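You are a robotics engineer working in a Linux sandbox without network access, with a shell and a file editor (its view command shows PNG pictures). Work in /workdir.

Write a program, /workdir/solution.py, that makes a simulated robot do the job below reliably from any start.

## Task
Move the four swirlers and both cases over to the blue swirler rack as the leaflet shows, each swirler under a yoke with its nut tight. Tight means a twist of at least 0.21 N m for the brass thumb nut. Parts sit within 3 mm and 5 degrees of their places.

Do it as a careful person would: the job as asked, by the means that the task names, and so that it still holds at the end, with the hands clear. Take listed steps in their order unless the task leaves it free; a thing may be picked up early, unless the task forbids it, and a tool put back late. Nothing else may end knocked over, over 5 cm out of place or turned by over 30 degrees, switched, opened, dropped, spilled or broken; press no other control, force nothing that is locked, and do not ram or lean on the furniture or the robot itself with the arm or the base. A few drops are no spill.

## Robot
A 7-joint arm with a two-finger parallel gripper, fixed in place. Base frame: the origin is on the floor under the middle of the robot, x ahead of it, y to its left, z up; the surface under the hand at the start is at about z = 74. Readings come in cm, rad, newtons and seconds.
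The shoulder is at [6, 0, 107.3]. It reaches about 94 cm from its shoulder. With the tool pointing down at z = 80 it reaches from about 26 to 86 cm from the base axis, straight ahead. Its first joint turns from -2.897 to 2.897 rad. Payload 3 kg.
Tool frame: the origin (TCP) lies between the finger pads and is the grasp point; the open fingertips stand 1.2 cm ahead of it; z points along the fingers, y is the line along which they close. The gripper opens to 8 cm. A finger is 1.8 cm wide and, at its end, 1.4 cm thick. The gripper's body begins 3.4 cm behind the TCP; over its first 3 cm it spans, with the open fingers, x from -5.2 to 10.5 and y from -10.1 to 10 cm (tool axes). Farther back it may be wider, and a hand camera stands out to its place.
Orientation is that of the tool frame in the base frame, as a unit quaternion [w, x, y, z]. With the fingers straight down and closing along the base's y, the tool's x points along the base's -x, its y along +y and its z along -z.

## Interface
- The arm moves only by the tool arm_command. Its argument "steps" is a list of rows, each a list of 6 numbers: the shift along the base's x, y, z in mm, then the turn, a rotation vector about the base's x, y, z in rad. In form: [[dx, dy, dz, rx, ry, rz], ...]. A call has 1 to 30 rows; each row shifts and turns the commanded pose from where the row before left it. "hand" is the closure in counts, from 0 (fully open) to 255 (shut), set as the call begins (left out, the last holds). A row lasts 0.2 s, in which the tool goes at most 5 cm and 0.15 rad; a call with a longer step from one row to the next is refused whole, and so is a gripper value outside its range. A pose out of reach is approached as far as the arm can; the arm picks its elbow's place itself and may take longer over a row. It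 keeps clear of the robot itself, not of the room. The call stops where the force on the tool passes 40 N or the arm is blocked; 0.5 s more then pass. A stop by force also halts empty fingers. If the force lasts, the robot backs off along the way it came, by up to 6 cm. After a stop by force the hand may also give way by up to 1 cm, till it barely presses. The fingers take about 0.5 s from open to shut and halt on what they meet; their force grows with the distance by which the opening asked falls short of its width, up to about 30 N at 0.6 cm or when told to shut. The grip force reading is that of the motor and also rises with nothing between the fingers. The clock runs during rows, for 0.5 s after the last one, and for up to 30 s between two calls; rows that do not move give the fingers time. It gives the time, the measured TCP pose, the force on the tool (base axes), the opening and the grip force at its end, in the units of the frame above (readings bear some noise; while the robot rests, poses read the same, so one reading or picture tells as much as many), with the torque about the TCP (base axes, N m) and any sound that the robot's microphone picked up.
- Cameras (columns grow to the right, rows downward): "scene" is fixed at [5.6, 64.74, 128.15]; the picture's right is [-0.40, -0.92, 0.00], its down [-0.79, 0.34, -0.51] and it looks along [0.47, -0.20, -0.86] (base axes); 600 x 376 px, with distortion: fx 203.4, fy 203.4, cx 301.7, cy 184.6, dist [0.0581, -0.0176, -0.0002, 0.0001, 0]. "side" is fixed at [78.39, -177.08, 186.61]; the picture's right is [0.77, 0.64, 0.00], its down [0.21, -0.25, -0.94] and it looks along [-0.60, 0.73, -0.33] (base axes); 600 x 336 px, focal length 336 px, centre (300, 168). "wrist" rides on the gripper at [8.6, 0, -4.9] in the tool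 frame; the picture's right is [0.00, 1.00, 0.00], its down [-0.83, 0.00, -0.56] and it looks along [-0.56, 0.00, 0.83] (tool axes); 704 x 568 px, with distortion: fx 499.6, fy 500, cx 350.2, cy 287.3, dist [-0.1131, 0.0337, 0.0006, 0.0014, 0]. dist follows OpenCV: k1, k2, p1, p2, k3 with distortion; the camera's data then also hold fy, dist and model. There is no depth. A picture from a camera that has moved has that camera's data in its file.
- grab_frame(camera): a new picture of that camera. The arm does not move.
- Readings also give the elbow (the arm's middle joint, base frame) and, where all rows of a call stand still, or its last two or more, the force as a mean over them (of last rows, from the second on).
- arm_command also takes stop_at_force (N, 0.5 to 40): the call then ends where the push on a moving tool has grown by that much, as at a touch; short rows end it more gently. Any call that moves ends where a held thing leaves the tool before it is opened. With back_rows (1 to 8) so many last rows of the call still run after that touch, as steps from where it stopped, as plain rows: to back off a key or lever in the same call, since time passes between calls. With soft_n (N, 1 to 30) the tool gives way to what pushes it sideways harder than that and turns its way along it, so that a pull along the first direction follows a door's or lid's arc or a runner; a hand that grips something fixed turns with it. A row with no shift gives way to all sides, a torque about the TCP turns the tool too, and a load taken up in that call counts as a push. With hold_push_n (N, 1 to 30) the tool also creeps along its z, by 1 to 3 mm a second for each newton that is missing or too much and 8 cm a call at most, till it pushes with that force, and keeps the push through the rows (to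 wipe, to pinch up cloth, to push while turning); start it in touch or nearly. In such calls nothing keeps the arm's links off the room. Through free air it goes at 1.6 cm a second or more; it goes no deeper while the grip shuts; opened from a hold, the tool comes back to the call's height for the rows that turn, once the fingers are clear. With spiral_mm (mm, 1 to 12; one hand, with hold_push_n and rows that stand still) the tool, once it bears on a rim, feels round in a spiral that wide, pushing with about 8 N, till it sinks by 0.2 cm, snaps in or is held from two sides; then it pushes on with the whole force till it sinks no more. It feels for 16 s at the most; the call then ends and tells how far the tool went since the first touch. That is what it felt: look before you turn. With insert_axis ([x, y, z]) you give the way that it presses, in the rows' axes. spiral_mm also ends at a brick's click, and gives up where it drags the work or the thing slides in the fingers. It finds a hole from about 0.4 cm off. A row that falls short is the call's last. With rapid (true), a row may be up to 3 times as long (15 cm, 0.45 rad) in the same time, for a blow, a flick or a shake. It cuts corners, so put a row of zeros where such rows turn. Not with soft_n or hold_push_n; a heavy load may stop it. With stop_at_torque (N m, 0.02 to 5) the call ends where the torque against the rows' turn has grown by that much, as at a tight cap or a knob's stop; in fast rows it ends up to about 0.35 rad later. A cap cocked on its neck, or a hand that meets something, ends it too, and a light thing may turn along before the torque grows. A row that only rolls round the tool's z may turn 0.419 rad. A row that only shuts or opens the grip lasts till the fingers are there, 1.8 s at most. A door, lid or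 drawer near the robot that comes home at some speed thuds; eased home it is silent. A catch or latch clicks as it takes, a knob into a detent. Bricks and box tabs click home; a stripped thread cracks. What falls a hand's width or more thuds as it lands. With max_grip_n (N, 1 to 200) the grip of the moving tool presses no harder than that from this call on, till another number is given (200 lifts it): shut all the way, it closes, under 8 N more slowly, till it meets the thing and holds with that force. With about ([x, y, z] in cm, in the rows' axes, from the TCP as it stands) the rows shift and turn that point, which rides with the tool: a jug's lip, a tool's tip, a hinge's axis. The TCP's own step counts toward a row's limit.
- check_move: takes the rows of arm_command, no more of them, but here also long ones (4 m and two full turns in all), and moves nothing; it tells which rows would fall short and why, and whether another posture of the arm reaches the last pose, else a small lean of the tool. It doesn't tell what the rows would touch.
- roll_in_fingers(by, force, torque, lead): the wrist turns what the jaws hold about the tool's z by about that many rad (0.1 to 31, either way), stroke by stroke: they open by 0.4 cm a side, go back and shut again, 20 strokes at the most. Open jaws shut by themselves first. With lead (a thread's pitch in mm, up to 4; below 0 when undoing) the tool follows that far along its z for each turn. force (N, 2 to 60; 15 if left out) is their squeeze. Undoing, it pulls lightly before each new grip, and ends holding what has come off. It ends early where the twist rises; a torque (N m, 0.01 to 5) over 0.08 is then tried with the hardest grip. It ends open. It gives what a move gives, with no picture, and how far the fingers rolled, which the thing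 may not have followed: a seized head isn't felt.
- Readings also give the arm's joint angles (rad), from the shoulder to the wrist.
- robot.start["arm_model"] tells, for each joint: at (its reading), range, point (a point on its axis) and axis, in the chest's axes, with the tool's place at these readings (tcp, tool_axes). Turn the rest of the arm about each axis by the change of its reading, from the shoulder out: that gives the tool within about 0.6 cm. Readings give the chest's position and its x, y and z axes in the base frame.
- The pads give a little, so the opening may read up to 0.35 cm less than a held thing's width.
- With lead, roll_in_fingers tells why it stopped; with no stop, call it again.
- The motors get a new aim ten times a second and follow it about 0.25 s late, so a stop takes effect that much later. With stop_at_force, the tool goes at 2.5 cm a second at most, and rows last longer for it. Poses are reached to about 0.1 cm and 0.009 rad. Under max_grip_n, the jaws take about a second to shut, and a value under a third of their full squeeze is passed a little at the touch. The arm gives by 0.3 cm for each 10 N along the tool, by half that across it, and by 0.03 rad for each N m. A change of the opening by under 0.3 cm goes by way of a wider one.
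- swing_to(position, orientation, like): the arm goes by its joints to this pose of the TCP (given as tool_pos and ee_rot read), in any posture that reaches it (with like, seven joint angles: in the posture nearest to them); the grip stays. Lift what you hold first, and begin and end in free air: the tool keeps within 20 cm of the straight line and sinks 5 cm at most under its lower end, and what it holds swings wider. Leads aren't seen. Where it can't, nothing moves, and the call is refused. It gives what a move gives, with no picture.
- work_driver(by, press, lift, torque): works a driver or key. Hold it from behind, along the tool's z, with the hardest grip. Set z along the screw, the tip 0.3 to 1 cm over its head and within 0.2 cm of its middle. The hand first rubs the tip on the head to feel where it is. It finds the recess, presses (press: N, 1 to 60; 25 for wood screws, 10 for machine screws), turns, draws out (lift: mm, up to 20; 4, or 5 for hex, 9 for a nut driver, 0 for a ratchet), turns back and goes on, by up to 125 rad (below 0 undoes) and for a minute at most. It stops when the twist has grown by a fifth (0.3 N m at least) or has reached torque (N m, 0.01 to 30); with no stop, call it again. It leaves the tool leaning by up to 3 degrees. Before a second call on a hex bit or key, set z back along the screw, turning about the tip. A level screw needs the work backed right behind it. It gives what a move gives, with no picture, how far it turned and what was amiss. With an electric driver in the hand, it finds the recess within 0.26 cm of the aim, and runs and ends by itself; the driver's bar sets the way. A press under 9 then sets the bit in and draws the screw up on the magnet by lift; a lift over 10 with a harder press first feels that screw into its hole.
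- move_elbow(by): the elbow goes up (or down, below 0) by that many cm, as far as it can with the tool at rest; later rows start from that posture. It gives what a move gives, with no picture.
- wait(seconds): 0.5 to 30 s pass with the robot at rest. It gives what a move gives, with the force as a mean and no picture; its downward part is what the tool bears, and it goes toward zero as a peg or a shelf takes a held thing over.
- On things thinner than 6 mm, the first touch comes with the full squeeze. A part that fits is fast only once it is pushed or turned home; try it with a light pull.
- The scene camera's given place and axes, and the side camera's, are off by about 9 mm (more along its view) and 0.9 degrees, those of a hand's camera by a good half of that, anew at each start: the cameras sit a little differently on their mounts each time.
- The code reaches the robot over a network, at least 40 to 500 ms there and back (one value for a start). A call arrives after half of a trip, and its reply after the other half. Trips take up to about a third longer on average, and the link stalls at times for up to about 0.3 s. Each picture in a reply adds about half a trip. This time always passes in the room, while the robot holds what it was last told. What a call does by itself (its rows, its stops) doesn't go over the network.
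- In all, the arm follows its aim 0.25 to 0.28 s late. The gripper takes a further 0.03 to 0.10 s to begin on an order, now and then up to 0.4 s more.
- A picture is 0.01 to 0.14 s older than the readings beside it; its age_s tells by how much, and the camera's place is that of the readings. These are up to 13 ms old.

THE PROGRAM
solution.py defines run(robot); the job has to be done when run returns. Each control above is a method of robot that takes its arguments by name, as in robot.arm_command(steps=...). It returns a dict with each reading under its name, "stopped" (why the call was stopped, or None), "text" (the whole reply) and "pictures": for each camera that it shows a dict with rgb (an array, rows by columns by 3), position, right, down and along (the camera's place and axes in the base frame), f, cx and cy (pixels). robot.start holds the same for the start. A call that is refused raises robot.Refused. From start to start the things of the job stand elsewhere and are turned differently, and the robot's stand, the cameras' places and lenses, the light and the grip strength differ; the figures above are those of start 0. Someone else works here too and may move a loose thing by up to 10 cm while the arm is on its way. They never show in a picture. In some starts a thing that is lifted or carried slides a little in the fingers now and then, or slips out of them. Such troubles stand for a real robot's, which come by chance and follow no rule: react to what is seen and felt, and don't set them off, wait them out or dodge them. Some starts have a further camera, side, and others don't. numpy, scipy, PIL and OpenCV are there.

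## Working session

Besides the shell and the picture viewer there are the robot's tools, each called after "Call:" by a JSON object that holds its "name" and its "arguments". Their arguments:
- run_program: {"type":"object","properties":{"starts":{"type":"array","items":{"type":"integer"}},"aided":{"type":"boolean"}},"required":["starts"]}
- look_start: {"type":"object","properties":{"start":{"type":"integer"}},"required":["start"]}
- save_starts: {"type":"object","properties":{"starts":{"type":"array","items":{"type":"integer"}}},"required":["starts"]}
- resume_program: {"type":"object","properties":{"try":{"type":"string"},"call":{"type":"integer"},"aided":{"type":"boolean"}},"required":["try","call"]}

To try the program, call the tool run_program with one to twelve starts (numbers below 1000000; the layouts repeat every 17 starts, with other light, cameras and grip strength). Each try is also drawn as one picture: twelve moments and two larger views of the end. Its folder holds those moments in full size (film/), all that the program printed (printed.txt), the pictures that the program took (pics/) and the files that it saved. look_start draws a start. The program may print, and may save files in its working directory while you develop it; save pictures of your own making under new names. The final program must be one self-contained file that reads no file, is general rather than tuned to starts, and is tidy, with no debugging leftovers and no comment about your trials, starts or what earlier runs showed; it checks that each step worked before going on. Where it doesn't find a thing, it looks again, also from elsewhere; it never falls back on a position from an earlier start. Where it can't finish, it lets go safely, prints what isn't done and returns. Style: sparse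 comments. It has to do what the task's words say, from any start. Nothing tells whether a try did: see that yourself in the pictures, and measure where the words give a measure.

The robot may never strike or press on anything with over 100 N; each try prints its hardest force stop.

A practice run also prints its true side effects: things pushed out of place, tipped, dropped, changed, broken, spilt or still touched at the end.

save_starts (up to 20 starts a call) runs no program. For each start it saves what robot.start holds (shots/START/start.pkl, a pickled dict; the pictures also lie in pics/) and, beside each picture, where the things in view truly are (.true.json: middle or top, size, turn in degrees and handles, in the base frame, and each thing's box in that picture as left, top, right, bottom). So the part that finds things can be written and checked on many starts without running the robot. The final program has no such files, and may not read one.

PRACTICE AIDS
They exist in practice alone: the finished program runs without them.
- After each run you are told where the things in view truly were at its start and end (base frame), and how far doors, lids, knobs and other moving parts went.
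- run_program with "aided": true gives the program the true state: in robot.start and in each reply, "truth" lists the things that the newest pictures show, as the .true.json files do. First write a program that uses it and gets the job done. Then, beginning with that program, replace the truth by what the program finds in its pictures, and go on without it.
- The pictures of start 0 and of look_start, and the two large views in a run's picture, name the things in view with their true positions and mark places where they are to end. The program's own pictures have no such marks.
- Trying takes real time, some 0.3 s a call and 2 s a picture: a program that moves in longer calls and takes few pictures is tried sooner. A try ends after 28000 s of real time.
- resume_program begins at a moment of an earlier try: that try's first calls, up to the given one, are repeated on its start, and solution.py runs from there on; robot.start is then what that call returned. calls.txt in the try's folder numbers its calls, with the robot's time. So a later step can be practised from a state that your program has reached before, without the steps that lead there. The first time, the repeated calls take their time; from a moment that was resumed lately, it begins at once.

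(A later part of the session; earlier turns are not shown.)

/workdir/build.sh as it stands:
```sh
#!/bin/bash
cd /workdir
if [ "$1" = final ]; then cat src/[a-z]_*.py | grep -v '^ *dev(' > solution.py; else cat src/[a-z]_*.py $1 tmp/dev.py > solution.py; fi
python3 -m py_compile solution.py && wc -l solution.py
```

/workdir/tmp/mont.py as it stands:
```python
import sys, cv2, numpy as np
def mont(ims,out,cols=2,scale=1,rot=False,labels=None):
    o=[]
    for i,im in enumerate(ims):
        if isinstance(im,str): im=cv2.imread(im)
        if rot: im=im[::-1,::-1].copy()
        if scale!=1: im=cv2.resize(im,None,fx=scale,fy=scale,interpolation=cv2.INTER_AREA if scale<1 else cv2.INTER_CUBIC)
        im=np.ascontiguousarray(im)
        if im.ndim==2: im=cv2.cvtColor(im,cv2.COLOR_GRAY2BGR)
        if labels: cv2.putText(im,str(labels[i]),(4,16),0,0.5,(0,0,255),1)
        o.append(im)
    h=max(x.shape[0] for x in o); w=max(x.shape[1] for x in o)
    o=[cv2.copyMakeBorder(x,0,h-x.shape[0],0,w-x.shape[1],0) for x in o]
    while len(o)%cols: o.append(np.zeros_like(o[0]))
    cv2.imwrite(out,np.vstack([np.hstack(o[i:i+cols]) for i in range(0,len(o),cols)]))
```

```bash
cd /workdir; cat src/d_scene.py src/e_plan.py
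```

```text
# ---------------------------------------------------------------- the scene

FIELD = (58, 28)
SURE = 0.55


class Scene:
    """What is known of the table: the rack, the parts and what stands in the way."""

    def __init__(self, rack, shots):
        self.rack, self.frame = Body(RACK, rack), rack @ level(0, 2)
        self.parts, self.pots = [], []
        front = apply(rack, lattice(span(-25, 25, 1), span(-14, -8, 1), [0]))
        self.table = np.median(np.concatenate([sample(shot.rgb, shot.project(front))[in_view(shot, front, ())]
                                               for shot in shots]), axis=0)
        self.cells = apply(self.frame, lattice(*(span(-half, half, 1) for half in FIELD), [0]))
        self.bare = np.zeros(len(self.cells), bool)
        shifts = lattice(span(-4, 4, 0.2), span(-1, 1, 0.2), [0]) @ rack[:3, :3].T
        leaflet = search(shots[0], LEAFLET, [rack @ pose((0, 10.3, 4.1), (1.082, 0, 0))], shifts)[1]
        self.leaflet = Body(LEAFLET_ROOM, fit(shots, LEAFLET, leaflet, 0.3 * ON_TABLE, reach=0.5))
        self.fixed = [self.rack, self.leaflet, Body(BACKDROP, rack), Body(PEDESTAL, np.eye(4))]

    @property
    def z(self):
        return self.frame[2, 3]

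    def bodies(self, but=None):
        return [body for body in self.fixed + self.pots + self.parts if body is not but]

    def screens(self, part):
        """The bodies that may hide some of the part."""
        return self.fixed[:3] + [p for p in self.parts if p is not part and p.score and apart(p.T, part.T) < 14]

    def loose(self, kind):
        return [part for part in self.parts if part.kind == kind and part.score and not part.placed]

    def move_rack(self, T):
        for part in self.parts:
            if part.placed:
                part.T = T @ inv(self.rack.T) @ part.T
        self.rack.T = T

    def note(self, shot):
        """Takes in the rack's place and the bare table from a new picture."""
        shot.tints = shot.colours(self.table)
        self.bare |= sample(shot.tints["table"] * shot.free, shot.project(self.cells)) > 0.9
        rack, count = fit_rack(shot, self.rack.T, (0.6, 0.3, 0.12))
        if count >= 4:
            self.move_rack(rack)
        elif (rack := match_rack(shot, self.z, 0.2)) is not None:
            self.move_rack(rack)
        shot.shows_rack = count >= 3 or rack is not None

    def rate(self, shot, part, T):
        return likeness(shot, shot.tints[part.kind], part.shape, T, self.screens(part))

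    def track(self, shot, part):
        """Follows a part that lies near its last place; its score falls to 0 if it isn't there."""
        yaws = [0] if part.kind in ROUND and tilt_of(part.T) < 0.1 else span(-0.15, 0.15, 0.05)
        guess = search(shot, part.shape, [nudged(part.T, turn=yaw * UP) for yaw in yaws], square(1, 0.2))[1]
        fits = [fit([shot], part.shape, T, ON_TABLE, others=self.screens(part)) for T in (part.T, guess)]
        score, T = max(((self.rate(shot, part, T)[0], T) for T in fits), key=lambda rated: rated[0])
        part.T, part.score = (T, score) if score > 0.8 * SURE else (part.T, 0.0)

    def discover(self, shot, kind, fallen=False):
        """Adds the parts of a kind that the picture shows; the best of them take the place of lost ones."""
        shape = SHAPES[kind]
        board = apply(self.leaflet.T, lattice(span(-21, 21, 7), span(0, 30, 6), [0]))
        colour = shot.tints[kind] * shot.free * (1 - shot.outline(board))
        for _, spot in spots(shot, colour, shape, self.frame, FIELD):
            for turn in [(0, 0, 0)] + FALLS[kind] * fallen:
                upright = not abs(np.sin(norm(turn))) > 0.1
                yaws = [0] if upright and kind in ROUND else np.arange(0, np.pi * (2 - upright), np.pi / 30)
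                rest, shifts = resting(shape, turn), square(1.25, 0.25) if shape.high[2] < 2 else square(2.7, 0.3)
                cost, T = search(shot, shape, [level(*spot, yaw) @ rest for yaw in yaws], shifts)
                if cost < 0.7:
                    T = fit([shot], shape, T, ON_TABLE)
                    score, seen = likeness(shot, shot.tints[kind], shape, T, self.fixed[:3])
                    self.admit(Body(shape, T, kind, score * min(seen + 0.1, 1)))

    def admit(self, new):
        same = [part for part in self.parts if part.kind == new.kind]
        rivals = [part for part in self.parts if part.score and part.distance(apply(new.T, new.shape.inside), 0).min() < -0.2]
        if not rivals and len(same) == COUNTS[new.kind]:
            rivals = [min(same, key=lambda part: (part.placed, part.score, apart(part.T, new.T)))]
        if new.score > SURE and all(new.score > part.score and not part.placed for part in rivals):
            self.parts = [part for part in self.parts if part not in rivals] + [new]

    def discover_pots(self, shot):
        for score, spot in spots(shot, shot.tints["pot"] * shot.free, POT_FOOT, self.frame, FIELD):
            around = sample(shot.tints["table"], shot.project(spot + rim(0, 0, 0, 0, 6.5, 0, 1)[0])).mean()
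            if score > 0.6 and around > 0.45 and all(body.distance(spot[None] + UP) > 3 for body in self.bodies()):
                self.pots.append(Body(POT, pose(spot)))

    def clearings(self, part):
        """Places on the bare table with room round them, the roomiest and handiest first."""
        bare = np.float32(self.bare).reshape(2 * FIELD[0] + 1, -1)
        cells = self.cells[cv2.blur(bare, (11, 11), borderType=cv2.BORDER_CONSTANT).ravel() > 0.85]
        room = np.min([body.distance(cells + 0.5 * UP, 12) for body in self.bodies(part)], axis=0)
        worth = (np.minimum(room, 9) - 0.2 * abs(norm(cells[:, :2] - SHOULDER[:2], axis=1) - 55)
                 - 0.05 * norm(cells - part.middle, axis=1))
        found = []
        for cell in cells[np.argsort(-worth)]:
            if len(found) < 6 and all(norm(cell - other) > 5 for other in found):
                found.append(cell)
        return found


# ---------------------------------------------------------------- planning

def shell(xs, ys, zs, step):
    points = lattice(*(span(*ends, step) for ends in (xs, ys, zs)))
    return points[((points == points.min(0)) | (points == points.max(0))).any(1)]


HAND = np.r_[lattice(span(-2, 2, 0.6), span(-10.1, 10.1, 0.6), [-3.4]),
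             shell((-2.2, 2.2), (-10.3, 10.3), (-12.6, -4.2), 1.3),
             shell((-5.3, -3), (-1.3, 1.3), (-8.4, -4.1), 0.9),
             shell((2, 9), (-1, 1), (-10.5, -7), 1.2),
             shell((4, 9), (-3, 3), (-15, -11), 2),
             apply(pose(CAMERA, (0, -0.594, 0)), shell((-1.3, 1.3), (-1.7, 1.7), (-4.6, 0.2), 0.7))]
PAD = 0.3
LEANS = span(-0.9, 0.9, 0.1)


def wrist(tools):
    """The wrist's centre, and the centres of balls of 6 cm radius that cover the arm's last links."""
    at, along = tools[:, :3, 3], tools[:, :3, 2]
    top = at - 20.7 * along
    axis = unit(np.cross(along, SHOULDER - top))
    centre = top + 8.8 * np.cross(axis, along)
    return centre, np.stack([at - 13 * along, top + 2 * along, top - 4 * along, centre, centre + 7 * axis], 1)


def spare_reach(tools):
    stretch = norm(wrist(np.array(tools))[0] - SHOULDER, axis=1)
    return np.minimum(71.2 - stretch, stretch - 22)


def gaps(points, bodies):
    flat = points.reshape(-1, 3)
    middle, radius = flat.mean(0), norm(flat - flat.mean(0), axis=1).max()
    near = [body for body in bodies if body.distance(middle[None], 0) < radius + 3]
    return np.min([body.distance(points, 3).min(1) for body in near] + [np.full(len(points), 3.0)], axis=0)


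def room(scene, tools, opening, held=None, but=None):
    """For each tool pose, the gap round the fingers and the points that they hold, and that round the hand."""
    tools, bodies = np.array(tools), scene.bodies(but)
    tips = np.concatenate([finger(opening, -1), finger(opening, 1)] + ([] if held is None else [held]))
    tips, hand = (points @ tools[:, :3, :3].transpose(0, 2, 1) + tools[:, None, :3, 3] for points in (tips, HAND))
    balls = wrist(tools)[1]
    links = np.min([body.distance(balls, 9).min(1) for body in scene.fixed[1:3] + scene.pots], axis=0) - 6
    return gaps(tips, bodies), np.min([gaps(hand, bodies), hand[..., 2].min(1) - scene.z, links], axis=0)


def strain(scene, tool, opening, rise, but=None):
    """How awkward it is to come down by rise to this pose; inf where it can't be done."""
    tools = [nudged(tool, z * UP) for z in span(0, rise, 2)]
    reach, roll = spare_reach(tools).min(), to_polar(tool)[3]
    if reach < 0 or not -1.9 < roll < 3.5:
        return np.inf
    tips, hand = np.min(room(scene, tools, opening, but=but), axis=1)
    if tips < 0.15 or hand < 0.35:
        return np.inf
    return 0.1 * abs(roll) + 2.5 * max(1.4 - hand, 0) ** 2 + 2 * max(0.35 - tips, 0) + 0.3 * max(1.5 - reach, 0)


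def holds(part):
    """Where a part may be held: cost, the point between the pads, the hand's yaw and the width there."""
    if part.kind in ROUND:
        height, width = (4.9, 2.6) if part.kind == "swirler" else (1.1, 2.8)
        return [(0, (0, 0, height), yaw, width) for yaw in np.arange(24) * np.pi / 12]
    if part.kind == "yoke":
        ways = [(0.4 * abs(yaw), (0, 0, 1.1), yaw, 3.8) for yaw in (0, -0.3, 0.3, -0.55, 0.55)]
        ways += [(cost, (side * x, 0, 1.1), 0, width)
                 for cost, x, width in ((0.5, 3.05, 1.26), (0.9, POST_Y, 2)) for side in (-1, 1)]
    else:
        height = 3.3 if tilt_of(part.T) < 0.8 else 1.9
        ways = [(0.25 * abs(x), (x, 0, height), 0, 4.4) for x in (0, -1.5, 1.5)] + [(0.8, (0, 0, height), QUARTER, 7)]
    return [(cost, point, yaw + flip, width) for cost, point, yaw, width in ways for flip in (0, np.pi)]


class Grip:
    """A way to take a part: the tool's pose on it, and the part's pose in the closed fingers."""

    def __init__(self, part, cost, tool, squared, width):
        self.cost, self.width, self.opening = cost, width, min(width + 1.3, 8)
        self.tool, self.held = inv(part.T) @ tool, inv(squared) @ part.T


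def grips(part):
    found, foot = [], part.points[:, 2].min()
    for cost, point, yaw, width in holds(part):
        closing = (part.T @ level(yaw=yaw))[:3, 1]
        if abs(closing[2]) > 0.25 + 0.35 * (tilt_of(part.T) < 0.8):
            continue
        frame = level(*apply(part.T, point), np.arctan2(-closing[0], closing[1])) @ pose(turn=(np.arcsin(closing[2]), 0, 0))
        tips = np.r_[finger(width + 1.3, -1), finger(width + 1.3, 1)]
        for lean in LEANS:
            hand = pose(turn=(0, lean, 0)) @ DOWN @ level(z=-PAD)
            for side in (0, -0.07, 0.07, -0.14, 0.14):
                tool = frame @ pose(turn=(side, 0, 0)) @ hand
                lift = max(foot + 0.2 - apply(tool, tips)[:, 2].min(), 0)
                if lift < (0.45 if part.kind == "yoke" else 0.75):
                    found.append(Grip(part, cost + 1.5 * abs(lean) + 5 * abs(side),
                                      nudged(tool, lift * UP), nudged(frame @ hand, lift * UP), width))
    return sorted(found, key=lambda grip: grip.cost)


def path(A, B):
    length = norm(B[:3, 3] - A[:3, 3]) + 12 * norm((to_polar(B) - to_polar(A))[3:])
    return length, between(A, B, span(0, 1, 1.5 / max(length, 1.5)))


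def passable(scene, A, B, opening, held=None, but=None):
    """Whether the straight way is clear; it may be as tight at its ends as they are themselves."""
    length, tools = path(A, B)
    if spare_reach(tools).min() < -0.1:
        return False
    gap = np.min(room(scene, tools, opening, held, but), axis=0)
    gone = np.linspace(0, length, len(tools))
    return (gap > np.minimum(np.minimum(gap[0] + 0.08 * gone, gap[-1] + 0.08 * gone[::-1]), 1.3) - 0.2).all()


def route(scene, A, B, *load):
    """The poses to pass on a short clear way from A to B, or None."""
    if passable(scene, A, B, *load):
        return [B]

    def exits(T):
        x, y, _ = apply(inv(scene.frame), T[:3, 3])
        shifts = lattice((0, 5 * np.sign(x)), {0, -4, min(-6 - y, 0)}, (0, 3, 7, 13, 20)) @ scene.frame[:3, :3].T
        return [via for via in (nudged(T, shift) for shift in shifts) if passable(scene, T, via, *load)]

    def length(vias):
        return norm(np.diff([T[:3, 3] for T in (A, *vias, B)], axis=0), axis=1).sum()

    for first, second in sorted(itertools.product(exits(A), exits(B)), key=length):
        if passable(scene, first, second, *load):
            return [T for T, before in ((first, A), (second, first), (B, second)) if not np.allclose(T, before)]
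    return None


def lookout(scene, part, above, opening):
    """A pose over the pose above, from which the hand camera has the part in view, or None."""
    def worth(T):
        x, y, z = apply(inv(T), part.middle) - CAMERA
        centred = abs(np.arctan2(-x, z) - 0.55) + abs(np.arctan2(y, z))
        return min(np.min(room(scene, [T], opening)), 2) - 2 * max(centred - 0.2, 0) - 0.08 * apart(T, above)

    rise = max(scene.z + 9.5 - above[2, 3], 4)
    shifts = lattice((0, -3, 3, -6, 6), (0, -3, -6), [rise]) @ scene.frame[:3, :3].T
    views = sorted((nudged(above, shift) for shift in shifts), key=worth, reverse=True)
    return next((T for T in views if passable(scene, above, T, opening)), None)


def best_end(scene, part, held, width, ends, rise):
    """(strain, pose) for the easiest of the poses in which the part might be left."""
    best = (np.inf, None)
    for roll, end in sorted(((abs(to_polar(T @ inv(held))[3]), T) for T in ends), key=lambda pair: pair[0]):
        tool = end @ inv(held)
        tips = apply(tool, np.r_[finger(width + 0.8, -1), finger(width + 0.8, 1)])
        if 0.1 * roll < best[0] and tool[2, 2] < -0.55 and tips[:, 2].min() > scene.z + 0.05:
            best = min(best, (strain(scene, tool, width + 0.8, rise, part), end), key=lambda pair: pair[0])
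    return best


def turns_of(kind, T):
    count = 16 if kind in ROUND else 2
    return [T @ level(yaw=2 * np.pi * i / count) for i in range(count)]


def stopovers(scene, part, held, places):
    """Poses on the bare table from which the part is easier to take than it is now."""
    turns = FALLS[part.kind][:-1] if tilt_of(part.T) > 2.4 else [(0, 0, 0)]
    for place in places:
        ahead = level(*place, bearing(place))
        if tilt_of(part.T) > 2.4:
            yield [ahead @ level(yaw=yaw) @ resting(part.shape, np.multiply(turn, side))
                   for turn in turns for side in (-1, 1) for yaw in np.arange(8) * np.pi / 4]
        else:
            yield [T for yaw in (0, -0.4, 0.4) for T in turns_of(part.kind, ahead @ level(yaw=yaw))]


def clear_above(part, tool):
    """How far the tool must rise for its fingertips to be over the part."""
    return part.points[:, 2].max() + 2.1 - tool[2, 3]


def plans(scene, part, goal, rise):
    """(cost, grip, end) for the best ways to bring the part to its goal, or else to a stopover."""
    found, detours, places = [], [], scene.clearings(part)
    for grip in grips(part):
        if len(found) >= 3 and grip.cost > min(plan[0] for plan in found):
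            break
        tool = part.T @ grip.tool
        cost = grip.cost + strain(scene, tool, grip.opening, clear_above(part, tool))
        if cost < np.inf:
            more, end = best_end(scene, part, grip.held, grip.width, turns_of(part.kind, goal), rise)
            if more < np.inf:
                found.append((cost + more, grip, end))
            else:
                detours.append((cost + 3, grip))
    for cost, grip in sorted(detours, key=lambda pair: pair[0]):
        for ends in stopovers(scene, part, grip.held, places) if len(found) < 5 else ():
            more, end = best_end(scene, part, grip.held, grip.width, ends, 4)
            if more < np.inf:
                found.append((cost + more, grip, end))
                break
    return sorted(found, key=lambda plan: plan[0])


def presses(scene, part):
    """(cost, pose) for putting one tip of the open fingers on top of a part, the easiest first."""
    top, found = np.array([*part.middle[:2], part.points[:, 2].max()]), []
    if part.kind == "yoke":
        top += min((1.9 * side * part.T[:3, 0] for side in (-1, 1)), key=lambda way: way @ (top - SHOULDER))
    for yaw, lean, tip, side in lattice(np.arange(24) * np.pi / 12, span(-0.7, 0.7, 0.1), (-1, 1), (0, 0.08)):
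        edge = level(-np.clip(6 * lean, -0.9, 0.9), 4.7 * tip, 1.2)
        tool = level(*top, yaw) @ pose(turn=(side * tip, 0, 0)) @ pose(turn=(0, lean, 0)) @ DOWN @ inv(edge)
        found.append((1.5 * abs(lean) + 5 * side + strain(scene, tool, 8, 1.5, part), tool))
    return sorted((press for press in found if press[0] < np.inf), key=lambda press: press[0])


def way_out(scene, part, tool):
    """The shift over the table that gives a pressed part the most room, or None."""
    def worth(shift):
        there = (part.middle + shift)[None]
        return (min(scene.fixed[2].distance(there, 20)[0], 12) - 0.25 * norm(there - SHOULDER)
                + min(3, *(body.distance(part.points + shift, 3).min() for body in scene.bodies(part))))

    shifts = [shift for length in (4, 7) for shift in rim(0, 0, 0, 0, length, 0, 2)[0]
              if scene.bare[norm(scene.cells - part.middle - shift, axis=1).argmin()]]
    return next((shift for shift in sorted(shifts, key=worth, reverse=True)
                 if passable(scene, tool, nudged(tool, shift), 8, apply(inv(tool), part.points), part)), None)
```

```bash
cd /workdir; cat src/f_job.py tmp/dev.py tmp/lib.py
```

```text
# ---------------------------------------------------------------- the job

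# How far each part travels from first meeting its seat until it is home.
DEPTHS = {"swirler": 1.0, "yoke": 3.2, "nut": STUD_Z - THREAD_Z, "pin case": 1.0, "target case": 1.0}
# How freely a held part may have shifted and turned, in the tool's axes.
CLOSING = np.array([0.15, 0.08, 0.02, 0.01, 0.015, 0.08])
STEADY = np.array([0.01, 0.01, 0.01, 0.003, 0.005, 0.01])
SLIDING = np.array([0.3, 0.05, 0.3, 0.02, 0.1, 0.1])
# Views of the rack: x of the point looked at, yaw, lean, distance. Views of the table: x, y, lean.
RACK_VIEWS = ((6, 0, -0.25, 21), (4, 0.8, 0, 22), (-2, 0.5, 0.45, 24), (2, -0.3, 0.45, 24), (-4, -0.8, 0.1, 22),
              (-6, 0, -0.25, 21))
TABLE_VIEWS = ((-35, 3, 0), (-33, -9, 0.3), (0, -10, 0.3), (29, -9, 0.3), (33, 3, 0))
TIGHT, TWIST = 0.21, 0.32


def facing(point, yaw, lean, distance):
    """The tool pose from which the hand camera looks at a point."""
    T = tool_pose((0, 0, 0), yaw, (0, lean))
    return nudged(T, point - apply(T, CAMERA + distance * np.array([-0.5, 0, 0.866])))


class Job:
    def __init__(self, robot):
        self.robot, self.arm = robot, Arm(robot)
        self.mount, self.scene = np.eye(4), None
        self.part = self.held = None

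    @property
    def ahead(self):
        return yaw_of(self.scene.rack.T) + QUARTER

    def look(self):
        picture = self.robot.grab_frame(camera="wrist")["pictures"]["wrist"]
        shot = Shot(picture, self.mount, self.arm.tool, self.arm.opening)
        if self.scene:
            self.scene.note(shot)
        return shot

    def check(self, stopped):
        """Raises Trouble if a move was cut short or the held part is gone."""
        if self.part and self.arm.opening < 0.6:
            part, self.part = self.part, None
            part.T, part.score = self.arm.tool @ self.held, 0.0
            part.T[2, 3] -= part.points[:, 2].min() - self.scene.z
            raise Trouble(f"the {part.kind} slipped out of the fingers")
        if stopped:
            raise Trouble(stopped)

    def way_to(self, goal, opening=None):
        load = (apply(self.held, self.part.shape.creases[::2, 0]), self.part) if self.part else ()
        return route(self.scene, self.arm.aim, goal, opening or self.arm.opening, *load)

    def go(self, goal, opening=None):
        way = self.way_to(goal, opening)
        if way is None:
            raise Trouble("there is no clear way for the arm")
        self.check(self.arm.move(*way, speed=16 if self.part else 22, **({"hand": closure(opening)} if opening else {})))

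    def visit(self, views):
        """Pictures from those of the views that can be reached."""
        for view in views:
            while spare_reach([view])[0] < 0.5 and to_polar(view)[0] > 50:
                view = from_polar(*to_polar(view) - np.eye(6)[0])
            clear = spare_reach([view])[0] > 0 and np.min(room(self.scene, [view], 8)) > 1.5
            if clear and self.way_to(view, 8):
                self.go(view, 8)
                yield self.look()

    # ------------------------------------------------------------ finding things

    def find_rack(self):
        guesses = [guess for picture in self.robot.start["pictures"].values() for guess in rack_guesses(Shot(picture))]
        stands = [(np.clip(norm(place[:2] - SHOULDER[:2]) - 7, 32, 52), bearing(place))
                  for _, place in sorted(guesses, key=lambda guess: -guess[0])[:2]]
        for radius, around in stands + [(38, around) for around in (0, 0.4, 0.8, 1.2, 1.6, -0.4, -0.8, -1.2, -1.6)]:
            self.check(self.arm.move(from_polar(radius, around, TABLE_Z + 28, 0, 0, 0), arc=True, hand=0))
            shots = [self.look()]
            rack = match_rack(shots[0], TABLE_Z, 0.6)
            if rack is not None:
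                break
        else:
            raise Trouble("the rack was not found")
        for x, yaw, lean, distance in RACK_VIEWS:
            self.check(self.arm.move(facing(apply(rack, (x, 0, 2.75)), yaw_of(rack) + QUARTER + yaw, lean, distance)))
            shots.append(self.look())
        self.mount, rack = calibrate(shots, rack)
        self.scene = Scene(rack, shots)

    def table_views(self, yaw=0.0):
        return [tool_pose(apply(self.scene.frame, (x + 15 * yaw, y - 2, 29)), self.ahead + yaw, (0, lean))
                for x, y, lean in TABLE_VIEWS]

    def survey(self):
        shots = list(self.visit(self.table_views()))
        for shot, kind in itertools.product(shots, COUNTS):
            self.scene.discover(shot, kind)
        for shot in shots:
            self.scene.discover_pots(shot)

    def seek(self, kind):
        """Looks for missing parts of a kind: where they last were, then all over the table."""
        def missing():
            return COUNTS[kind] - sum(part.kind == kind and part.score > 0 for part in self.scene.parts)

        lost = [part.middle for part in self.scene.parts if part.kind == kind and not part.score]
        views = [facing(at, bearing(at) + yaw, 0.25, 30) for at in lost for yaw in (0, 0.8, -0.8)]
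        views += self.table_views() + self.table_views(0.5)[::-1] + self.table_views(-0.5)
        for shot in self.visit(views) if missing() else ():
            self.scene.discover(shot, kind, fallen=True)
            dev("seek", kind, missing())
            if not missing():
                break

    def spot(self, part):
        """Looks at a part; tells whether it still lies where it did."""
        before, shot = part.points, self.look()
        self.scene.track(shot, part)
        moved = norm(part.points - before, axis=1).max()
        dev("spot", part.score, moved, part=part)
        if part.score and moved < 0.6:
            return True
        return False

    # ------------------------------------------------------------ handling parts

    def approach(self, part, tool, opening):
        """Brings the fingers to just over a part; tool is their goal in the part's frame."""
        def above():
            return nudged(part.T @ tool, clear_above(part, part.T @ tool) * UP)

        view = lookout(self.scene, part, above(), opening)
        if view is not None:
            self.go(view, opening)
            if not self.spot(part):
                raise Trouble(f"the {part.kind} is not where it was")
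        self.go(above(), opening)
        if not self.spot(part):
            raise Trouble(f"the {part.kind} is not where it was")

    def take(self, part, grip):
        self.approach(part, grip.tool, grip.opening)
        above = self.arm.aim
        stopped = self.arm.creep(part.T @ grip.tool, 0.3, stop_at_force=6)
        if not stopped:
            self.arm.grip(0)
        dev("closed", self.arm.opening, self.arm.reading["gripper_force"], self.arm.reading["contact_force"])
        if stopped or abs(self.arm.opening - grip.width + 0.1) > 0.35:
            self.arm.grip(grip.opening)
            self.arm.move(above)
            raise Trouble(f"the fingers missed the {part.kind}")
        self.part, self.held, self.width = part, grip.held, grip.width
        self.held = nudged(grip.held, apply(inv(self.arm.tool), self.arm.aim[:3, 3]) * [1, 0, 1])
        self.gauge(CLOSING)
        self.check(self.arm.move(above, speed=8))

    def gauge(self, spread):
        """Measures how the held part sits in the fingers; returns how far it has moved in them."""
        shot, part, tool = self.look(), self.part, self.arm.tool
        pads, screens = tool @ level(z=PAD), self.scene.screens(part)
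        part.T = tool @ self.held
        before = part.points
        turned = [pads @ pose(turn=(0, pitch, 0)) @ inv(pads) @ part.T for pitch in span(-0.5, 0.5, 0.05)]
        shifts = lattice(span(-1.2, 1.2, 0.15), [0], span(-0.6, 1.5, 0.15)) @ tool[:3, :3].T
        slid = search(shot, part.shape, turned, shifts, 0.2)[1]
        fits = [fit([shot], part.shape, T, free, pads, screens) for T, free in ((part.T, spread), (slid, SLIDING))]
        scores = [self.scene.rate(shot, part, T)[0] for T in fits]
        part.T = fits[int(scores[1] > max(scores[0] + 0.1, 0.35))]
        self.held = inv(tool) @ part.T
        dev("gauge", scores, norm(part.points - before, axis=1).max(), (fits[1] - fits[0])[:3, 3], part=part)
        return norm(part.points - before, axis=1).max()

    def put(self, base, place, depth):
        """Lowers the held part to its place in the frame of the body base, and lets go of it."""
        def over(height):
            return nudged(base.T @ place @ inv(self.held), height * UP)

        def height():
            return self.arm.tool[2, 3] - over(0)[2, 3]

        self.go(over(depth + 0.9))
        for attempt in range(4):
            for _ in range(3):
                if self.gauge(STEADY) < 0.3:
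                    break
                self.check(self.arm.move(over(depth + 0.9), speed=6))
            self.check(self.arm.creep(over(depth + 0.3), 0.12))
            self.arm.creep(over(-0.35), 0.15, stop_at_force=5)
            self.check(None)
            dev("lowered", height(), (self.arm.tool - over(0))[:2, 3], self.arm.reading["contact_force"])
            if height() > 0.25 and depth:
                self.arm.feel()
                dev("felt", height(), (self.arm.tool - over(0))[:2, 3], self.arm.reading["contact_force"], self.arm.reading["stopped"])
                self.check(None)
            if height() < 0.25:
                return self.release()
            self.check(self.arm.move(over(depth + 0.9), speed=6))
        raise Trouble(f"the {self.part.kind} would not go home")

    def release(self):
        part, self.part = self.part, None
        part.T = self.arm.tool @ self.held
        self.arm.creep(self.arm.tool)
        self.arm.grip(self.width + 0.8)
        self.check(self.arm.creep(nudged(self.arm.aim, clear_above(part, self.arm.aim) * UP), 0.5))

    def draw_out(self, part):
        """Slides a part out of a corner under one fingertip."""
        for _, tool in presses(self.scene, part)[:20]:
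            shift = way_out(self.scene, part, tool)
            if shift is not None and self.arm.reaches(tool):
                break
        else:
            raise Trouble(f"the {part.kind} is out of the hand's reach")
        dev("draw", _, to_polar(tool), shift)
        tool = inv(part.T) @ tool
        self.approach(part, tool, 8)
        if self.arm.creep(nudged(part.T @ tool, -0.5 * UP), 0.1, stop_at_force=3):
            dev("pressed", (self.arm.tool - part.T @ tool)[:3, 3], self.arm.reading["contact_force"])
            self.arm.creep(nudged(self.arm.aim, shift), 0.3, hold_push_n=5)
            dev("drawn", self.arm.reading["contact_force"], self.arm.reading["stopped"])
            part.T = nudged(part.T, shift)
        self.check(self.arm.creep(nudged(self.arm.aim, 1.5 * UP), 0.4))
        part.score = 0.0

    def choose(self, goals):
        """The next part to move, with the way to do it, or None if it has to be drawn out first."""
        best = (np.inf, None, None, None)
        parts = [part for kind in goals for part in self.scene.loose(kind)]
        for part in sorted(parts, key=lambda part: norm(part.middle - SHOULDER)):
            if best[1] is None:
                best = (np.inf, part, None, None)
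            for cost, grip, end in plans(self.scene, part, self.scene.rack.T @ goals[part.kind], 3)[:8]:
                if cost < best[0] and self.arm.reaches(part.T @ grip.tool, end @ inv(grip.held)):
                    best = (cost, part, grip, end)
            if best[0] < 1:
                break
        if best[1] is None:
            raise Trouble(f"no further {' or '.join(goals)} was found")
        dev("plan", best[0], best[2] and to_polar(best[1].T @ best[2].tool), best[2] and best[2].width, part=best[1])
        return best[1:]

    def confirm(self, part, place):
        """Looks whether a part is in its place on the rack."""
        at = apply(self.scene.rack.T @ place, part.shape.middle)
        for shot in self.visit(facing(at, self.ahead + yaw, 0, 17) for yaw in (0, 0.5, -0.5)):
            home = self.scene.rack.T @ place
            part.T = fit([shot], part.shape, home, 0.2 * ON_TABLE, others=self.scene.screens(part), reach=0.2)
            part.score = self.scene.rate(shot, part, part.T)[0]
            dev("confirm", part.score, apart(part.T, home), part=part)
            if part.score > 0.4 and apart(part.T, home) < 0.3:
                part.placed = True
                return
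        part.score = 0.0
        raise Trouble(f"the {part.kind} is not seen in its place")

    def bring(self, goals):
        """Brings one part to the place on the rack that goals gives for its kind."""
        trouble = None
        for _ in range(10):
            try:
                for kind in goals:
                    self.seek(kind)
                part, grip, end = self.choose(goals)
                if grip is None:
                    self.draw_out(part)
                    continue
                place = inv(self.scene.rack.T) @ end
                self.take(part, grip)
                if apart(place, goals[part.kind]) > 0.1:
                    self.put(Body(None, end), np.eye(4), 0)
                    continue
                self.put(self.scene.rack, place, DEPTHS[part.kind])
                self.confirm(part, goals[part.kind])
                return part
            except Trouble as error:
                trouble = error
                dev("TROUBLE", str(error))
                self.put_aside()
        raise trouble or Trouble("a part could not be got hold of")

    def put_aside(self):
        """Sets down what the fingers hold on a free spot of the table."""
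        for ends in stopovers(self.scene, self.part, self.held, self.scene.clearings(self.part)) if self.part else ():
            cost, end = best_end(self.scene, self.part, self.held, self.width, ends, 4)
            if cost < np.inf:
                return self.put(Body(None, end), np.eye(4), 0)

    def tighten(self, nut, x):
        """Runs a nut down its stud, stroke by stroke, and twists it tight."""
        def at(swing, z=7.0):
            return tool_pose(apply(self.scene.rack.T, (x, POST_Y, z)), self.ahead + swing)

        arm = self.arm
        swing = next((s for s in (1.2, 1.0, 0.8) if room(self.scene, [at(s), at(-s)], 3.6)[1].min() > 1), 0.6)
        self.go(at(swing, 10), 3.8)
        rest = arm.reading["moment"][2]
        self.check(arm.creep(at(swing), 0.35, stop_at_force=6))
        for stroke in range(int(30 / swing)):
            turn = between(at(swing), at(-swing), span(0, 1, 0.2 / swing))
            stopped = arm.follow(turn, hand=255, stop_at_torque=0.12)
            dev("stroke", stroke, arm.opening, arm.reading["moment"][2], arm.reading["contact_force"], stopped and stopped[:50])
            if abs(arm.opening - 2.7) > 0.35:
                raise Trouble("the nut is not between the fingers")
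            if stopped:
                arm.grip(3.6)
                arm.move(at(0.5))
                arm.grip(0)
                stopped = arm.creep(at(-0.5), stop_at_torque=TWIST)
                twist = arm.reading["moment"][2] - rest
                dev("twist", twist, to_polar(arm.tool)[3] - to_polar(at(0.5))[3], stopped and stopped[:50])
                if stopped or twist > TIGHT + 0.04:
                    break
            arm.follow([arm.aim] + between(arm.aim, at(swing), span(0, 1, 0.2 / swing)[1:]), hand=closure(3.6))
        else:
            raise Trouble("a nut did not come tight")
        arm.grip(3.8)
        nut.T = self.scene.rack.T @ level(x, POST_Y, YOKE_Z)
        self.check(arm.creep(nudged(arm.aim, 3 * UP), 0.6))


def run(robot):
    job = Job(robot)
    job.find_rack()
    job.survey()
    for x in SEATS:
        job.bring({"swirler": level(x, 0, PLATE_Z)})
    for x in SEATS:
        job.bring({"yoke": level(x, 0, POST_Z, QUARTER)})
    for x in SEATS:
        job.tighten(job.bring({"nut": level(x, POST_Y, THREAD_Z)}), x)
    pockets = {kind: level(x, 0, PLATE_Z, QUARTER) for kind, x in POCKETS.items()}
    while pockets:
        del pockets[job.bring(pockets).kind]
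    list(job.visit([facing(job.scene.rack.middle, job.ahead, 0, 35)]))


# ---- development harness
import pickle, traceback, time
class _Dev: pics=[]; events=[]; calls=[]; truth=None; t=0; job=None; lines=[]
_KIND={'small swirler':'swirler','neck yoke':'yoke','brass thumb nut':'nut','pin case':'pin case','target case':'target case'}
def _fmt(a):
    if isinstance(a,(float,np.floating)): return f'{a:.2f}'
    if isinstance(a,(list,tuple,np.ndarray)): return '['+' '.join(_fmt(x) for x in a)+']'
    return str(a)
def dev(*args,part=None):
    line=f'{_Dev.t:.0f}s c{len(_Dev.calls)} p{len(_Dev.pics)-1} '+' '.join(_fmt(a) for a in args)
    if part is not None:
        line+=f' | {part.kind} {_fmt(apply(inv(_Dev.job.scene.rack.T),part.middle))} tilt {np.degrees(tilt_of(part.T)):.0f}'
        tr=[t for t in _Dev.truth or () if _KIND.get(t['name'])==part.kind and 'centre' in t]
        if tr and args[0]!='plan':
            t=min(tr,key=lambda t:norm(t['centre']-part.middle)); line+=f" err {_fmt(part.middle-t['centre'])} truetilt {t.get('tilt')}"
            if part.kind not in ROUND: line+=f" dyaw {np.degrees(wrap(yaw_of(part.T)-np.radians(t['yaw']+90),np.pi)):.1f}"
        _Dev.events.append((args[0],len(_Dev.pics)-1,part.kind,part.T.copy()))
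    _Dev.lines.append(line)
class _Robot:
    def __init__(s,r): s.r=r; s.start=r.start; s.Refused=r.Refused
    def __getattr__(s,n):
        def call(**k):
            out=getattr(s.r,n)(**k); j=_Dev.job
            _Dev.calls.append((n,k,{a:b for a,b in out.items() if a not in('pictures','truth')})); _Dev.t=out.get('t',_Dev.t)
            if n=='grab_frame':
                _Dev.truth=out.get('truth'); p=dict(out['pictures'][k['camera']]); p['png']=cv2.imencode('.png',p.pop('rgb'))[1]
                _Dev.pics.append(dict(pic=p,truth=_Dev.truth,tool=j.arm.tool,opening=j.arm.opening,mount=j.mount,rack=j.scene and j.scene.rack.T,call=len(_Dev.calls),
                    state=j.scene and dict(table=j.scene.table,frame=j.scene.frame,leaflet=j.scene.leaflet.T,bare=np.packbits(j.scene.bare),pots=[b.T for b in j.scene.pots],aim=j.arm.aim,held=j.held,parts=[(b.kind,b.T.copy(),b.score,b.placed,b is j.part) for b in j.scene.parts])))
            elif n!='check_move':
                extra=[l for l in out['text'].splitlines() if 'sound' in l.lower() or 'heard' in l.lower()]
                st=out.get('stopped')
                if st and 'as much as was asked' not in st and 'amount asked' not in st: extra.append(st)
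                if extra: dev('NOTE',*extra)
            return out
        return call
_run,_init=run,Job.__init__
def _hook(s,r): _init(s,r); _Dev.job=s
Job.__init__=_hook
def run(robot):
    try: _run(_Robot(robot))
    except Exception: dev('CRASH',traceback.format_exc()); print(traceback.format_exc()[-300:])
    finally:
        open('dev.txt','w').write('\n'.join(_Dev.lines)+'\n')
        pickle.dump(dict(pics=_Dev.pics,events=_Dev.events,calls=_Dev.calls),open('dev.pkl','wb'))
import sys,glob,pickle
sys.path.insert(0,'/workdir/tmp')
from mont import mont
for _f in sorted(glob.glob('/workdir/src/[a-z]_*.py')): exec(compile(open(_f).read(),_f,'exec'))
np.set_printoptions(precision=3,suppress=True,linewidth=170)
def bgr(shot): return np.ascontiguousarray(shot.rgb[...,::-1]).astype(np.uint8)
KIND={'small swirler':'swirler','neck yoke':'yoke','brass thumb nut':'nut','pin case':'pin case','target case':'target case'}
def true_parts(truth):
    out=[]
    for t in truth or ():
        if t['name'] in KIND and 'centre' in t:
            c=t['centre']; out.append((KIND[t['name']],level(c[0],c[1],t['foot_top_z'][0],np.radians(t['yaw']+90)),t))
    return out
def shot_of(l): return Shot(l['pic'],l['mount'],l['tool'],l['opening'])
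def draw(shot,items,centre=None,size=None,k=None,out=360,others=(),gain=1):
    if centre is None: centre=apply(items[0][1],items[0][0].middle)
    if k is None: k=out/(size or 1.25*norm(items[0][0].high-items[0][0].low))/pixels_per_cm(shot,pose(centre))
    c=shot.project(centre); M=np.array([[k,0,out/2-k*c[0]],[0,k,out/2-k*c[1]]])
    im=cv2.warpAffine(bgr(shot),M,(out,out),flags=cv2.INTER_CUBIC); im=(255*(im/255.)**gain).astype(np.uint8)
    for shape,T in items:
        P,t=edges_in(shot,shape,T); s=in_view(shot,P,others)
        if s.sum()<1: continue
        uv,n=shot.across(P[s],t[s]); w=max(0.06*pixels_per_cm(shot,T),1.3); o,su=shot.find_edges(uv,n,w)
        for p,ok in zip(uv,(su>0)&(abs(o)<w)): cv2.circle(im,tuple(((p*k+M[:,2])*8).round().astype(int)),8,(0,255,0) if ok else (255,0,255),-1,cv2.LINE_AA,3)
    return im
MOUNT16=pose((-0.038,0.283,-0.744),(0.0041,0.0007,0.0009)); RACK16=level(54.824,9.849,74.01,-1.5699)
def old_shot(run,n):
    d=pickle.load(open(f'/workdir/runs/{run}_start16/{n}.pkl','rb')); r=d['last']; w,x,y,z=r['ee_rot']
    return Shot(d['pictures']['wrist'],MOUNT16,pose(r['tool_pos'],Rotation.from_quat([x,y,z,w]).as_rotvec()),r['opening']),d.get('truth')
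def layout_logs():
    out={}
    for f in sorted(glob.glob('/workdir/runs/01[02]_*/log.pkl')): out[int(f.split('start')[1].split('/')[0])%17]=f
    return dict(sorted(out.items()))
def true_scene(f):
    L=pickle.load(open(f,'rb')); S=[shot_of(l) for l in L]; sc=Scene(L[0]['rack'],S[:7])
    for s in S: sc.note(s)
    for k,T,_ in true_parts([t for l in L for t in l['truth']]):
        if all(apart(T,p.T)>1 for p in sc.parts): T[2,3]=sc.z; sc.parts.append(Body(SHAPES[k],T,k,1))
    for s in S[7:]: sc.discover_pots(s)
    return sc
def dev(*a,**k): pass
```

Call:
{"name": "run_program", "arguments": {"starts": [16,1,11,2], "aided": true}}

```text
start 16: the program ran to its end; ended at 50 s after 33 calls; force stops 0; side effects: sr swirler0 is still touched; picture: runs/013_start16/film.png
truly, at the start (base frame, cm): small swirler middle [41.7, 36.4, 77.1], turned -114.0 degrees; neck yoke middle [74.4, 48.2, 74.5], turned 147.0 degrees; small swirler middle [47.1, 44.5, 77.1], turned -137.0 degrees; neck yoke middle [42.1, 15.8, 74.5], turned -2.0 degrees; small swirler middle [55.1, 38.2, 77.1], turned -81.0 degrees; neck yoke middle [41.6, 1.8, 74.5], turned 2.0 degrees; small swirler middle [38.1, 45.8, 77.1], turned 107.0 degrees; neck yoke middle [41.1, -16.0, 74.5], turned -2.0 degrees; pin case middle [51.4, -28.2, 75.9], turned 157.0 degrees; target case middle [60.0, -25.4, 75.9], turned -76.0 degrees; brass thumb nut middle [53.2, -17.6, 74.8], turned 71.0 degrees; brass thumb nut middle [63.8, -16.7, 74.8], turned -8.0 degrees; brass thumb nut middle [71.6, -21.2, 74.8], turned 156.0 degrees; brass thumb nut middle [35.5, -5.0, 74.8], turned 84.0 degrees; blue swirler rack middle [54.8, 9.8, 77.4], turned -90.0 degrees; leaflet middle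 [74.7, 9.8, 91.3], turned -90.0 degrees
truly, at the end (base frame, cm): small swirler middle [41.6, 36.4, 80.1], turned -114.0 degrees; neck yoke middle [74.4, 48.2, 74.5], turned 147.0 degrees; small swirler middle [47.1, 44.5, 77.1], turned -137.0 degrees; neck yoke middle [42.1, 15.8, 74.5], turned -2.0 degrees; small swirler middle [55.1, 38.2, 77.1], turned -81.0 degrees; neck yoke middle [41.6, 1.8, 74.5], turned 2.0 degrees; small swirler middle [38.1, 45.8, 77.1], turned 107.0 degrees; neck yoke middle [41.1, -16.0, 74.5], turned -2.0 degrees; pin case middle [51.4, -28.2, 75.9], turned 157.0 degrees; target case middle [60.0, -25.4, 75.9], turned -76.0 degrees; brass thumb nut middle [53.2, -17.6, 74.8], turned 71.0 degrees; brass thumb nut middle [63.8, -16.7, 74.8], turned -8.0 degrees; brass thumb nut middle [35.5, -5.0, 74.8], turned 84.0 degrees; blue swirler rack middle [54.8, 9.8, 77.4], turned -90.0 degrees; steel thumb nut middle [49.3, 76.5, 74.8], turned -90.0 degrees; leaflet middle [74.7, 9.8, 91.3], turned -90.0 degrees
"solution.py", line 85, in lattice
    return np.stack(np.meshgrid(*axes, indexing="ij"), -1).reshape(-1, len(axes)).astype(float)
           ~~~~~~~~~~~~~~~~~~~~~~~~~~~~~~~~~~~~~~~~~~~~~~~~~~~~~~~~~~~~~~~~~~~~~~~~~~~~~^^^^^^^
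TypeError: float() argument must be a string or a real number, not 'set'

start 1: the program ran to its end; ended at 65 s after 33 calls; force stops 0; side effects: sr swirler3 is still touched; picture: runs/013_start1/film.png
truly, at the start (base frame, cm): small swirler middle [48.4, 42.7, 77.1], turned 78.0 degrees; neck yoke middle [39.5, 32.1, 74.5], turned 155.0 degrees; small swirler middle [59.8, 36.4, 77.1], turned -132.0 degrees; neck yoke middle [43.1, 16.9, 74.5], turned 9.0 degrees; small swirler middle [71.1, 41.9, 77.1], turned -163.0 degrees; neck yoke middle [43.6, 2.0, 74.5], turned 10.0 degrees; small swirler middle [39.1, 47.0, 77.1], turned -66.0 degrees; neck yoke middle [45.8, -23.8, 74.5], turned -32.0 degrees; pin case middle [69.8, -18.6, 75.9], turned 44.0 degrees; target case middle [67.2, -29.4, 75.9], turned 136.0 degrees; brass thumb nut middle [35.8, 5.4, 74.8], turned -110.0 degrees; brass thumb nut middle [57.7, -17.0, 74.8], turned 151.0 degrees; brass thumb nut middle [39.8, -9.2, 74.8], turned -82.0 degrees; brass thumb nut middle [36.2, -20.3, 74.8], turned -136.0 degrees; blue swirler rack middle [54.8, 9.8, 77.4], turned -90.0 degrees; leaflet middle [74.7, 9.8, 91.3], turned -90.0 degrees
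truly, at the end (base frame, cm): small swirler middle [48.4, 42.7, 77.1], turned 78.0 degrees; neck yoke middle [39.5, 32.1, 74.5], turned 155.0 degrees; small swirler middle [59.8, 36.4, 77.1], turned -132.0 degrees; neck yoke middle [43.1, 16.9, 74.5], turned 9.0 degrees; small swirler middle [71.1, 41.9, 77.1], turned -163.0 degrees; neck yoke middle [43.6, 2.0, 74.5], turned 10.0 degrees; small swirler middle [39.0, 47.0, 80.1], turned -66.0 degrees; neck yoke middle [45.8, -23.8, 74.5], turned -32.0 degrees; pin case middle [69.8, -18.6, 75.9], turned 44.0 degrees; target case middle [67.2, -29.4, 75.9], turned 136.0 degrees; brass thumb nut middle [35.8, 5.4, 74.8], turned -110.0 degrees; brass thumb nut middle [57.7, -17.0, 74.8], turned 151.0 degrees; brass thumb nut middle [39.8, -9.2, 74.8], turned -82.0 degrees; brass thumb nut middle [36.2, -20.3, 74.8], turned -136.0 degrees; white target post middle [36.8, 79.8, 77.4], turned -90.0 degrees; long peg block middle [39.3, 87.0, 75.0], turned -90.0 degrees
"solution.py", line 85, in lattice
    return np.stack(np.meshgrid(*axes, indexing="ij"), -1).reshape(-1, len(axes)).astype(float)
           ~~~~~~~~~~~~~~~~~~~~~~~~~~~~~~~~~~~~~~~~~~~~~~~~~~~~~~~~~~~~~~~~~~~~~~~~~~~~~^^^^^^^
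TypeError: float() argument must be a string or a real number, not 'set'

start 11: the program ran to its end; ended at 54 s after 33 calls; force stops 0; side effects: sr swirler0 is still touched; picture: runs/013_start11/film.png
truly, at the start (base frame, cm): small swirler middle [4.7, 57.2, 77.1], turned -147.0 degrees; neck yoke middle [-6.7, 58.8, 74.5], turned 40.0 degrees; small swirler middle [-5.8, 71.0, 77.1], turned -95.0 degrees; neck yoke middle [12.4, 45.0, 74.5], turned -163.0 degrees; small swirler middle [9.9, 79.7, 77.1], turned 126.0 degrees; neck yoke middle [23.2, 35.5, 74.5], turned 44.0 degrees; small swirler middle [6.6, 66.2, 77.1], turned 28.0 degrees; neck yoke middle [35.2, 26.5, 74.5], turned 41.0 degrees; pin case middle [49.4, 21.6, 75.9], turned 93.0 degrees; target case middle [58.5, 34.4, 75.9], turned -47.0 degrees; brass thumb nut middle [34.3, 16.1, 74.8], turned 103.0 degrees; brass thumb nut middle [42.9, 29.7, 74.8], turned -145.0 degrees; brass thumb nut middle [63.2, 50.3, 74.8], turned 61.0 degrees; brass thumb nut middle [45.2, 15.5, 74.8], turned -35.0 degrees; blue swirler rack middle [28.3, 49.2, 77.4], turned -45.0 degrees; leaflet middle [42.3, 63.3, 91.3], turned -45.0 degrees
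truly, at the end (base frame, cm): small swirler middle [4.7, 57.2, 80.2], turned -147.0 degrees; neck yoke middle [-6.7, 58.8, 74.5], turned 40.0 degrees; small swirler middle [-5.8, 71.0, 77.1], turned -95.0 degrees; neck yoke middle [12.4, 45.0, 74.5], turned -163.0 degrees; small swirler middle [9.9, 79.7, 77.1], turned 126.0 degrees; neck yoke middle [23.2, 35.5, 74.5], turned 44.0 degrees; small swirler middle [6.6, 66.2, 77.1], turned 28.0 degrees; neck yoke middle [35.2, 26.5, 74.5], turned 41.0 degrees; pin case middle [49.4, 21.6, 75.9], turned 93.0 degrees; target case middle [58.5, 34.4, 75.9], turned -47.0 degrees; brass thumb nut middle [34.3, 16.1, 74.8], turned 103.0 degrees; brass thumb nut middle [42.9, 29.7, 74.8], turned -145.0 degrees; brass thumb nut middle [63.2, 50.3, 74.8], turned 61.0 degrees; brass thumb nut middle [45.2, 15.5, 74.8], turned -35.0 degrees; blue swirler rack middle [28.3, 49.2, 77.4], turned -45.0 degrees; leaflet middle [42.3, 63.3, 91.3], turned -45.0 degrees
"solution.py", line 85, in lattice
    return np.stack(np.meshgrid(*axes, indexing="ij"), -1).reshape(-1, len(axes)).astype(float)
           ~~~~~~~~~~~~~~~~~~~~~~~~~~~~~~~~~~~~~~~~~~~~~~~~~~~~~~~~~~~~~~~~~~~~~~~~~~~~~^^^^^^^
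TypeError: float() argument must be a string or a real number, not 'set'

start 2: the program ran to its end; ended at 57 s after 33 calls; force stops 0; side effects: sr swirler0 is still touched; picture: runs/013_start2/film.png
truly, at the start (base frame, cm): small swirler middle [22.7, 56.8, 77.1], turned -157.0 degrees; neck yoke middle [26.6, 31.3, 74.5], turned -151.0 degrees; small swirler middle [13.1, 63.3, 77.1], turned 77.0 degrees; neck yoke middle [32.8, 37.1, 74.5], turned -133.0 degrees; small swirler middle [33.9, 63.2, 77.1], turned 73.0 degrees; neck yoke middle [38.7, 25.7, 74.5], turned -22.0 degrees; small swirler middle [29.3, 70.2, 77.1], turned 170.0 degrees; neck yoke middle [52.7, 13.5, 74.5], turned 46.0 degrees; pin case middle [68.7, 11.1, 75.9], turned -86.0 degrees; target case middle [79.7, 30.1, 75.9], turned -108.0 degrees; brass thumb nut middle [69.4, 26.1, 74.8], turned -46.0 degrees; brass thumb nut middle [63.6, 3.6, 74.8], turned 154.0 degrees; brass thumb nut middle [45.1, 13.3, 74.8], turned 135.0 degrees; brass thumb nut middle [60.3, -2.0, 74.8], turned 1.0 degrees; blue swirler rack middle [46.0, 38.6, 77.4], turned -45.0 degrees
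truly, at the end (base frame, cm): small swirler middle [22.7, 56.7, 80.2], turned -157.0 degrees; neck yoke middle [26.6, 31.3, 74.5], turned -151.0 degrees; small swirler middle [13.1, 63.3, 77.1], turned 77.0 degrees; neck yoke middle [32.8, 37.1, 74.5], turned -133.0 degrees; small swirler middle [33.9, 63.2, 77.1], turned 73.0 degrees; neck yoke middle [38.7, 25.7, 74.5], turned -22.0 degrees; small swirler middle [29.3, 70.2, 77.1], turned 170.0 degrees; neck yoke middle [52.7, 13.5, 74.5], turned 46.0 degrees; pin case middle [68.7, 11.1, 75.9], turned -86.0 degrees; target case middle [79.7, 30.1, 75.9], turned -108.0 degrees; brass thumb nut middle [69.4, 26.1, 74.8], turned -46.0 degrees; brass thumb nut middle [63.6, 3.6, 74.8], turned 154.0 degrees; brass thumb nut middle [45.1, 13.3, 74.8], turned 135.0 degrees; brass thumb nut middle [60.3, -2.0, 74.8], turned 1.0 degrees; blue swirler rack middle [46.0, 38.6, 77.4], turned -45.0 degrees; pen pot middle [24.6, 91.1, 78.9], turned -45.0 degrees
"solution.py", line 85, in lattice
    return np.stack(np.meshgrid(*axes, indexing="ij"), -1).reshape(-1, len(axes)).astype(float)
           ~~~~~~~~~~~~~~~~~~~~~~~~~~~~~~~~~~~~~~~~~~~~~~~~~~~~~~~~~~~~~~~~~~~~~~~~~~~~~^^^^^^^
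TypeError: float() argument must be a string or a real number, not 'set'
```

```bash
cd /workdir; for s in 16 1 11 2; do head -8 runs/013_start$s/dev.txt; done; sed -i 's/{0, -4, min(-6 - y, 0)}/np.unique([0, -4, min(-6 - y, 0)])/' src/e_plan.py; ./build.sh
```

```text
28s c25 p11 plan 0.00 [51.00 0.79 79.25 -0.01 -0.00 -0.00] 2.60 | swirler [-26.57 -13.08 3.08] tilt 0
42s c27 p12 spot 0.89 0.04 | swirler [-26.60 -13.06 3.08] tilt 0 err [0.05 0.02 0.03] truetilt 0
44s c29 p13 spot 0.88 0.01 | swirler [-26.61 -13.05 3.08] tilt 0 err [0.05 0.03 0.03] truetilt 0
48s c31 p13 closed 2.57 39.10 [-0.30 -0.30 0.00]
48s c32 p14 gauge [0.87 0.87] 0.07 [-0.01 -0.01 0.05] | swirler [-26.63 -13.04 3.11] tilt 0 err [0.06 0.06 0.05] truetilt 0
50s c33 p14 CRASH Traceback (most recent call last):
  File "solution.py", line 1385, in run
    try: _run(_Robot(robot))
39s c25 p11 plan 0.02 [57.49 0.96 79.24 -0.17 -0.00 -0.00] 2.60 | swirler [-37.17 -15.71 3.08] tilt 0
54s c27 p12 spot 0.89 0.04 | swirler [-37.21 -15.70 3.08] tilt 0 err [-0.01 0.07 0.02] truetilt 0
57s c29 p13 spot 0.88 0.02 | swirler [-37.19 -15.70 3.08] tilt 0 err [-0.01 0.04 0.02] truetilt 0
62s c31 p13 closed 2.58 22.20 [1.00 0.80 0.00]
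62s c32 p14 gauge [0.83 0.84] 0.06 [-0.00 -0.00 0.00] | swirler [-37.23 -15.75 3.09] tilt 0 err [0.04 0.08 0.03] truetilt 0
65s c33 p14 CRASH Traceback (most recent call last):
  File "solution.py", line 1385, in run
    try: _run(_Robot(robot))
32s c25 p11 plan 0.02 [57.23 1.59 79.20 -0.02 -0.00 -0.00] 2.60 | swirler [-22.29 -10.96 3.08] tilt 0
46s c27 p12 spot 0.89 0.05 | swirler [-22.35 -10.98 3.08] tilt 0 err [-0.05 0.04 -0.02] truetilt 0
47s c29 p13 spot 0.87 0.02 | swirler [-22.36 -10.97 3.08] tilt 0 err [-0.06 0.06 -0.02] truetilt 0
52s c31 p13 closed 2.51 33.10 [-0.10 0.40 0.00]
52s c32 p14 gauge [0.93 0.92] 0.06 [-0.00 -0.01 0.01] | swirler [-22.44 -11.02 3.09] tilt 0 err [-0.05 0.07 -0.01] truetilt 0
54s c33 p14 CRASH Traceback (most recent call last):
  File "solution.py", line 1385, in run
    try: _run(_Robot(robot))
33s c25 p11 plan 0.01 [59.22 1.28 79.22 0.03 -0.00 -0.00] 2.60 | swirler [-29.27 -3.55 3.08] tilt 0
47s c27 p12 spot 0.89 0.06 | swirler [-29.32 -3.58 3.08] tilt 0 err [0.02 0.01 0.01] truetilt 0
49s c29 p13 spot 0.87 0.04 | swirler [-29.35 -3.55 3.08] tilt 0 err [0.02 0.05 0.01] truetilt 0
54s c31 p13 closed 2.56 30.10 [-0.10 -0.60 -0.20]
54s c32 p14 gauge [0.96 0.96] 0.08 [0.01 0.01 -0.01] | swirler [-29.36 -3.56 3.08] tilt 0 err [0.10 0.05 0.01] truetilt 0
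56s c33 p14 CRASH Traceback (most recent call last):
  File "solution.py", line 1385, in run
    try: _run(_Robot(robot))
1389 solution.py
```

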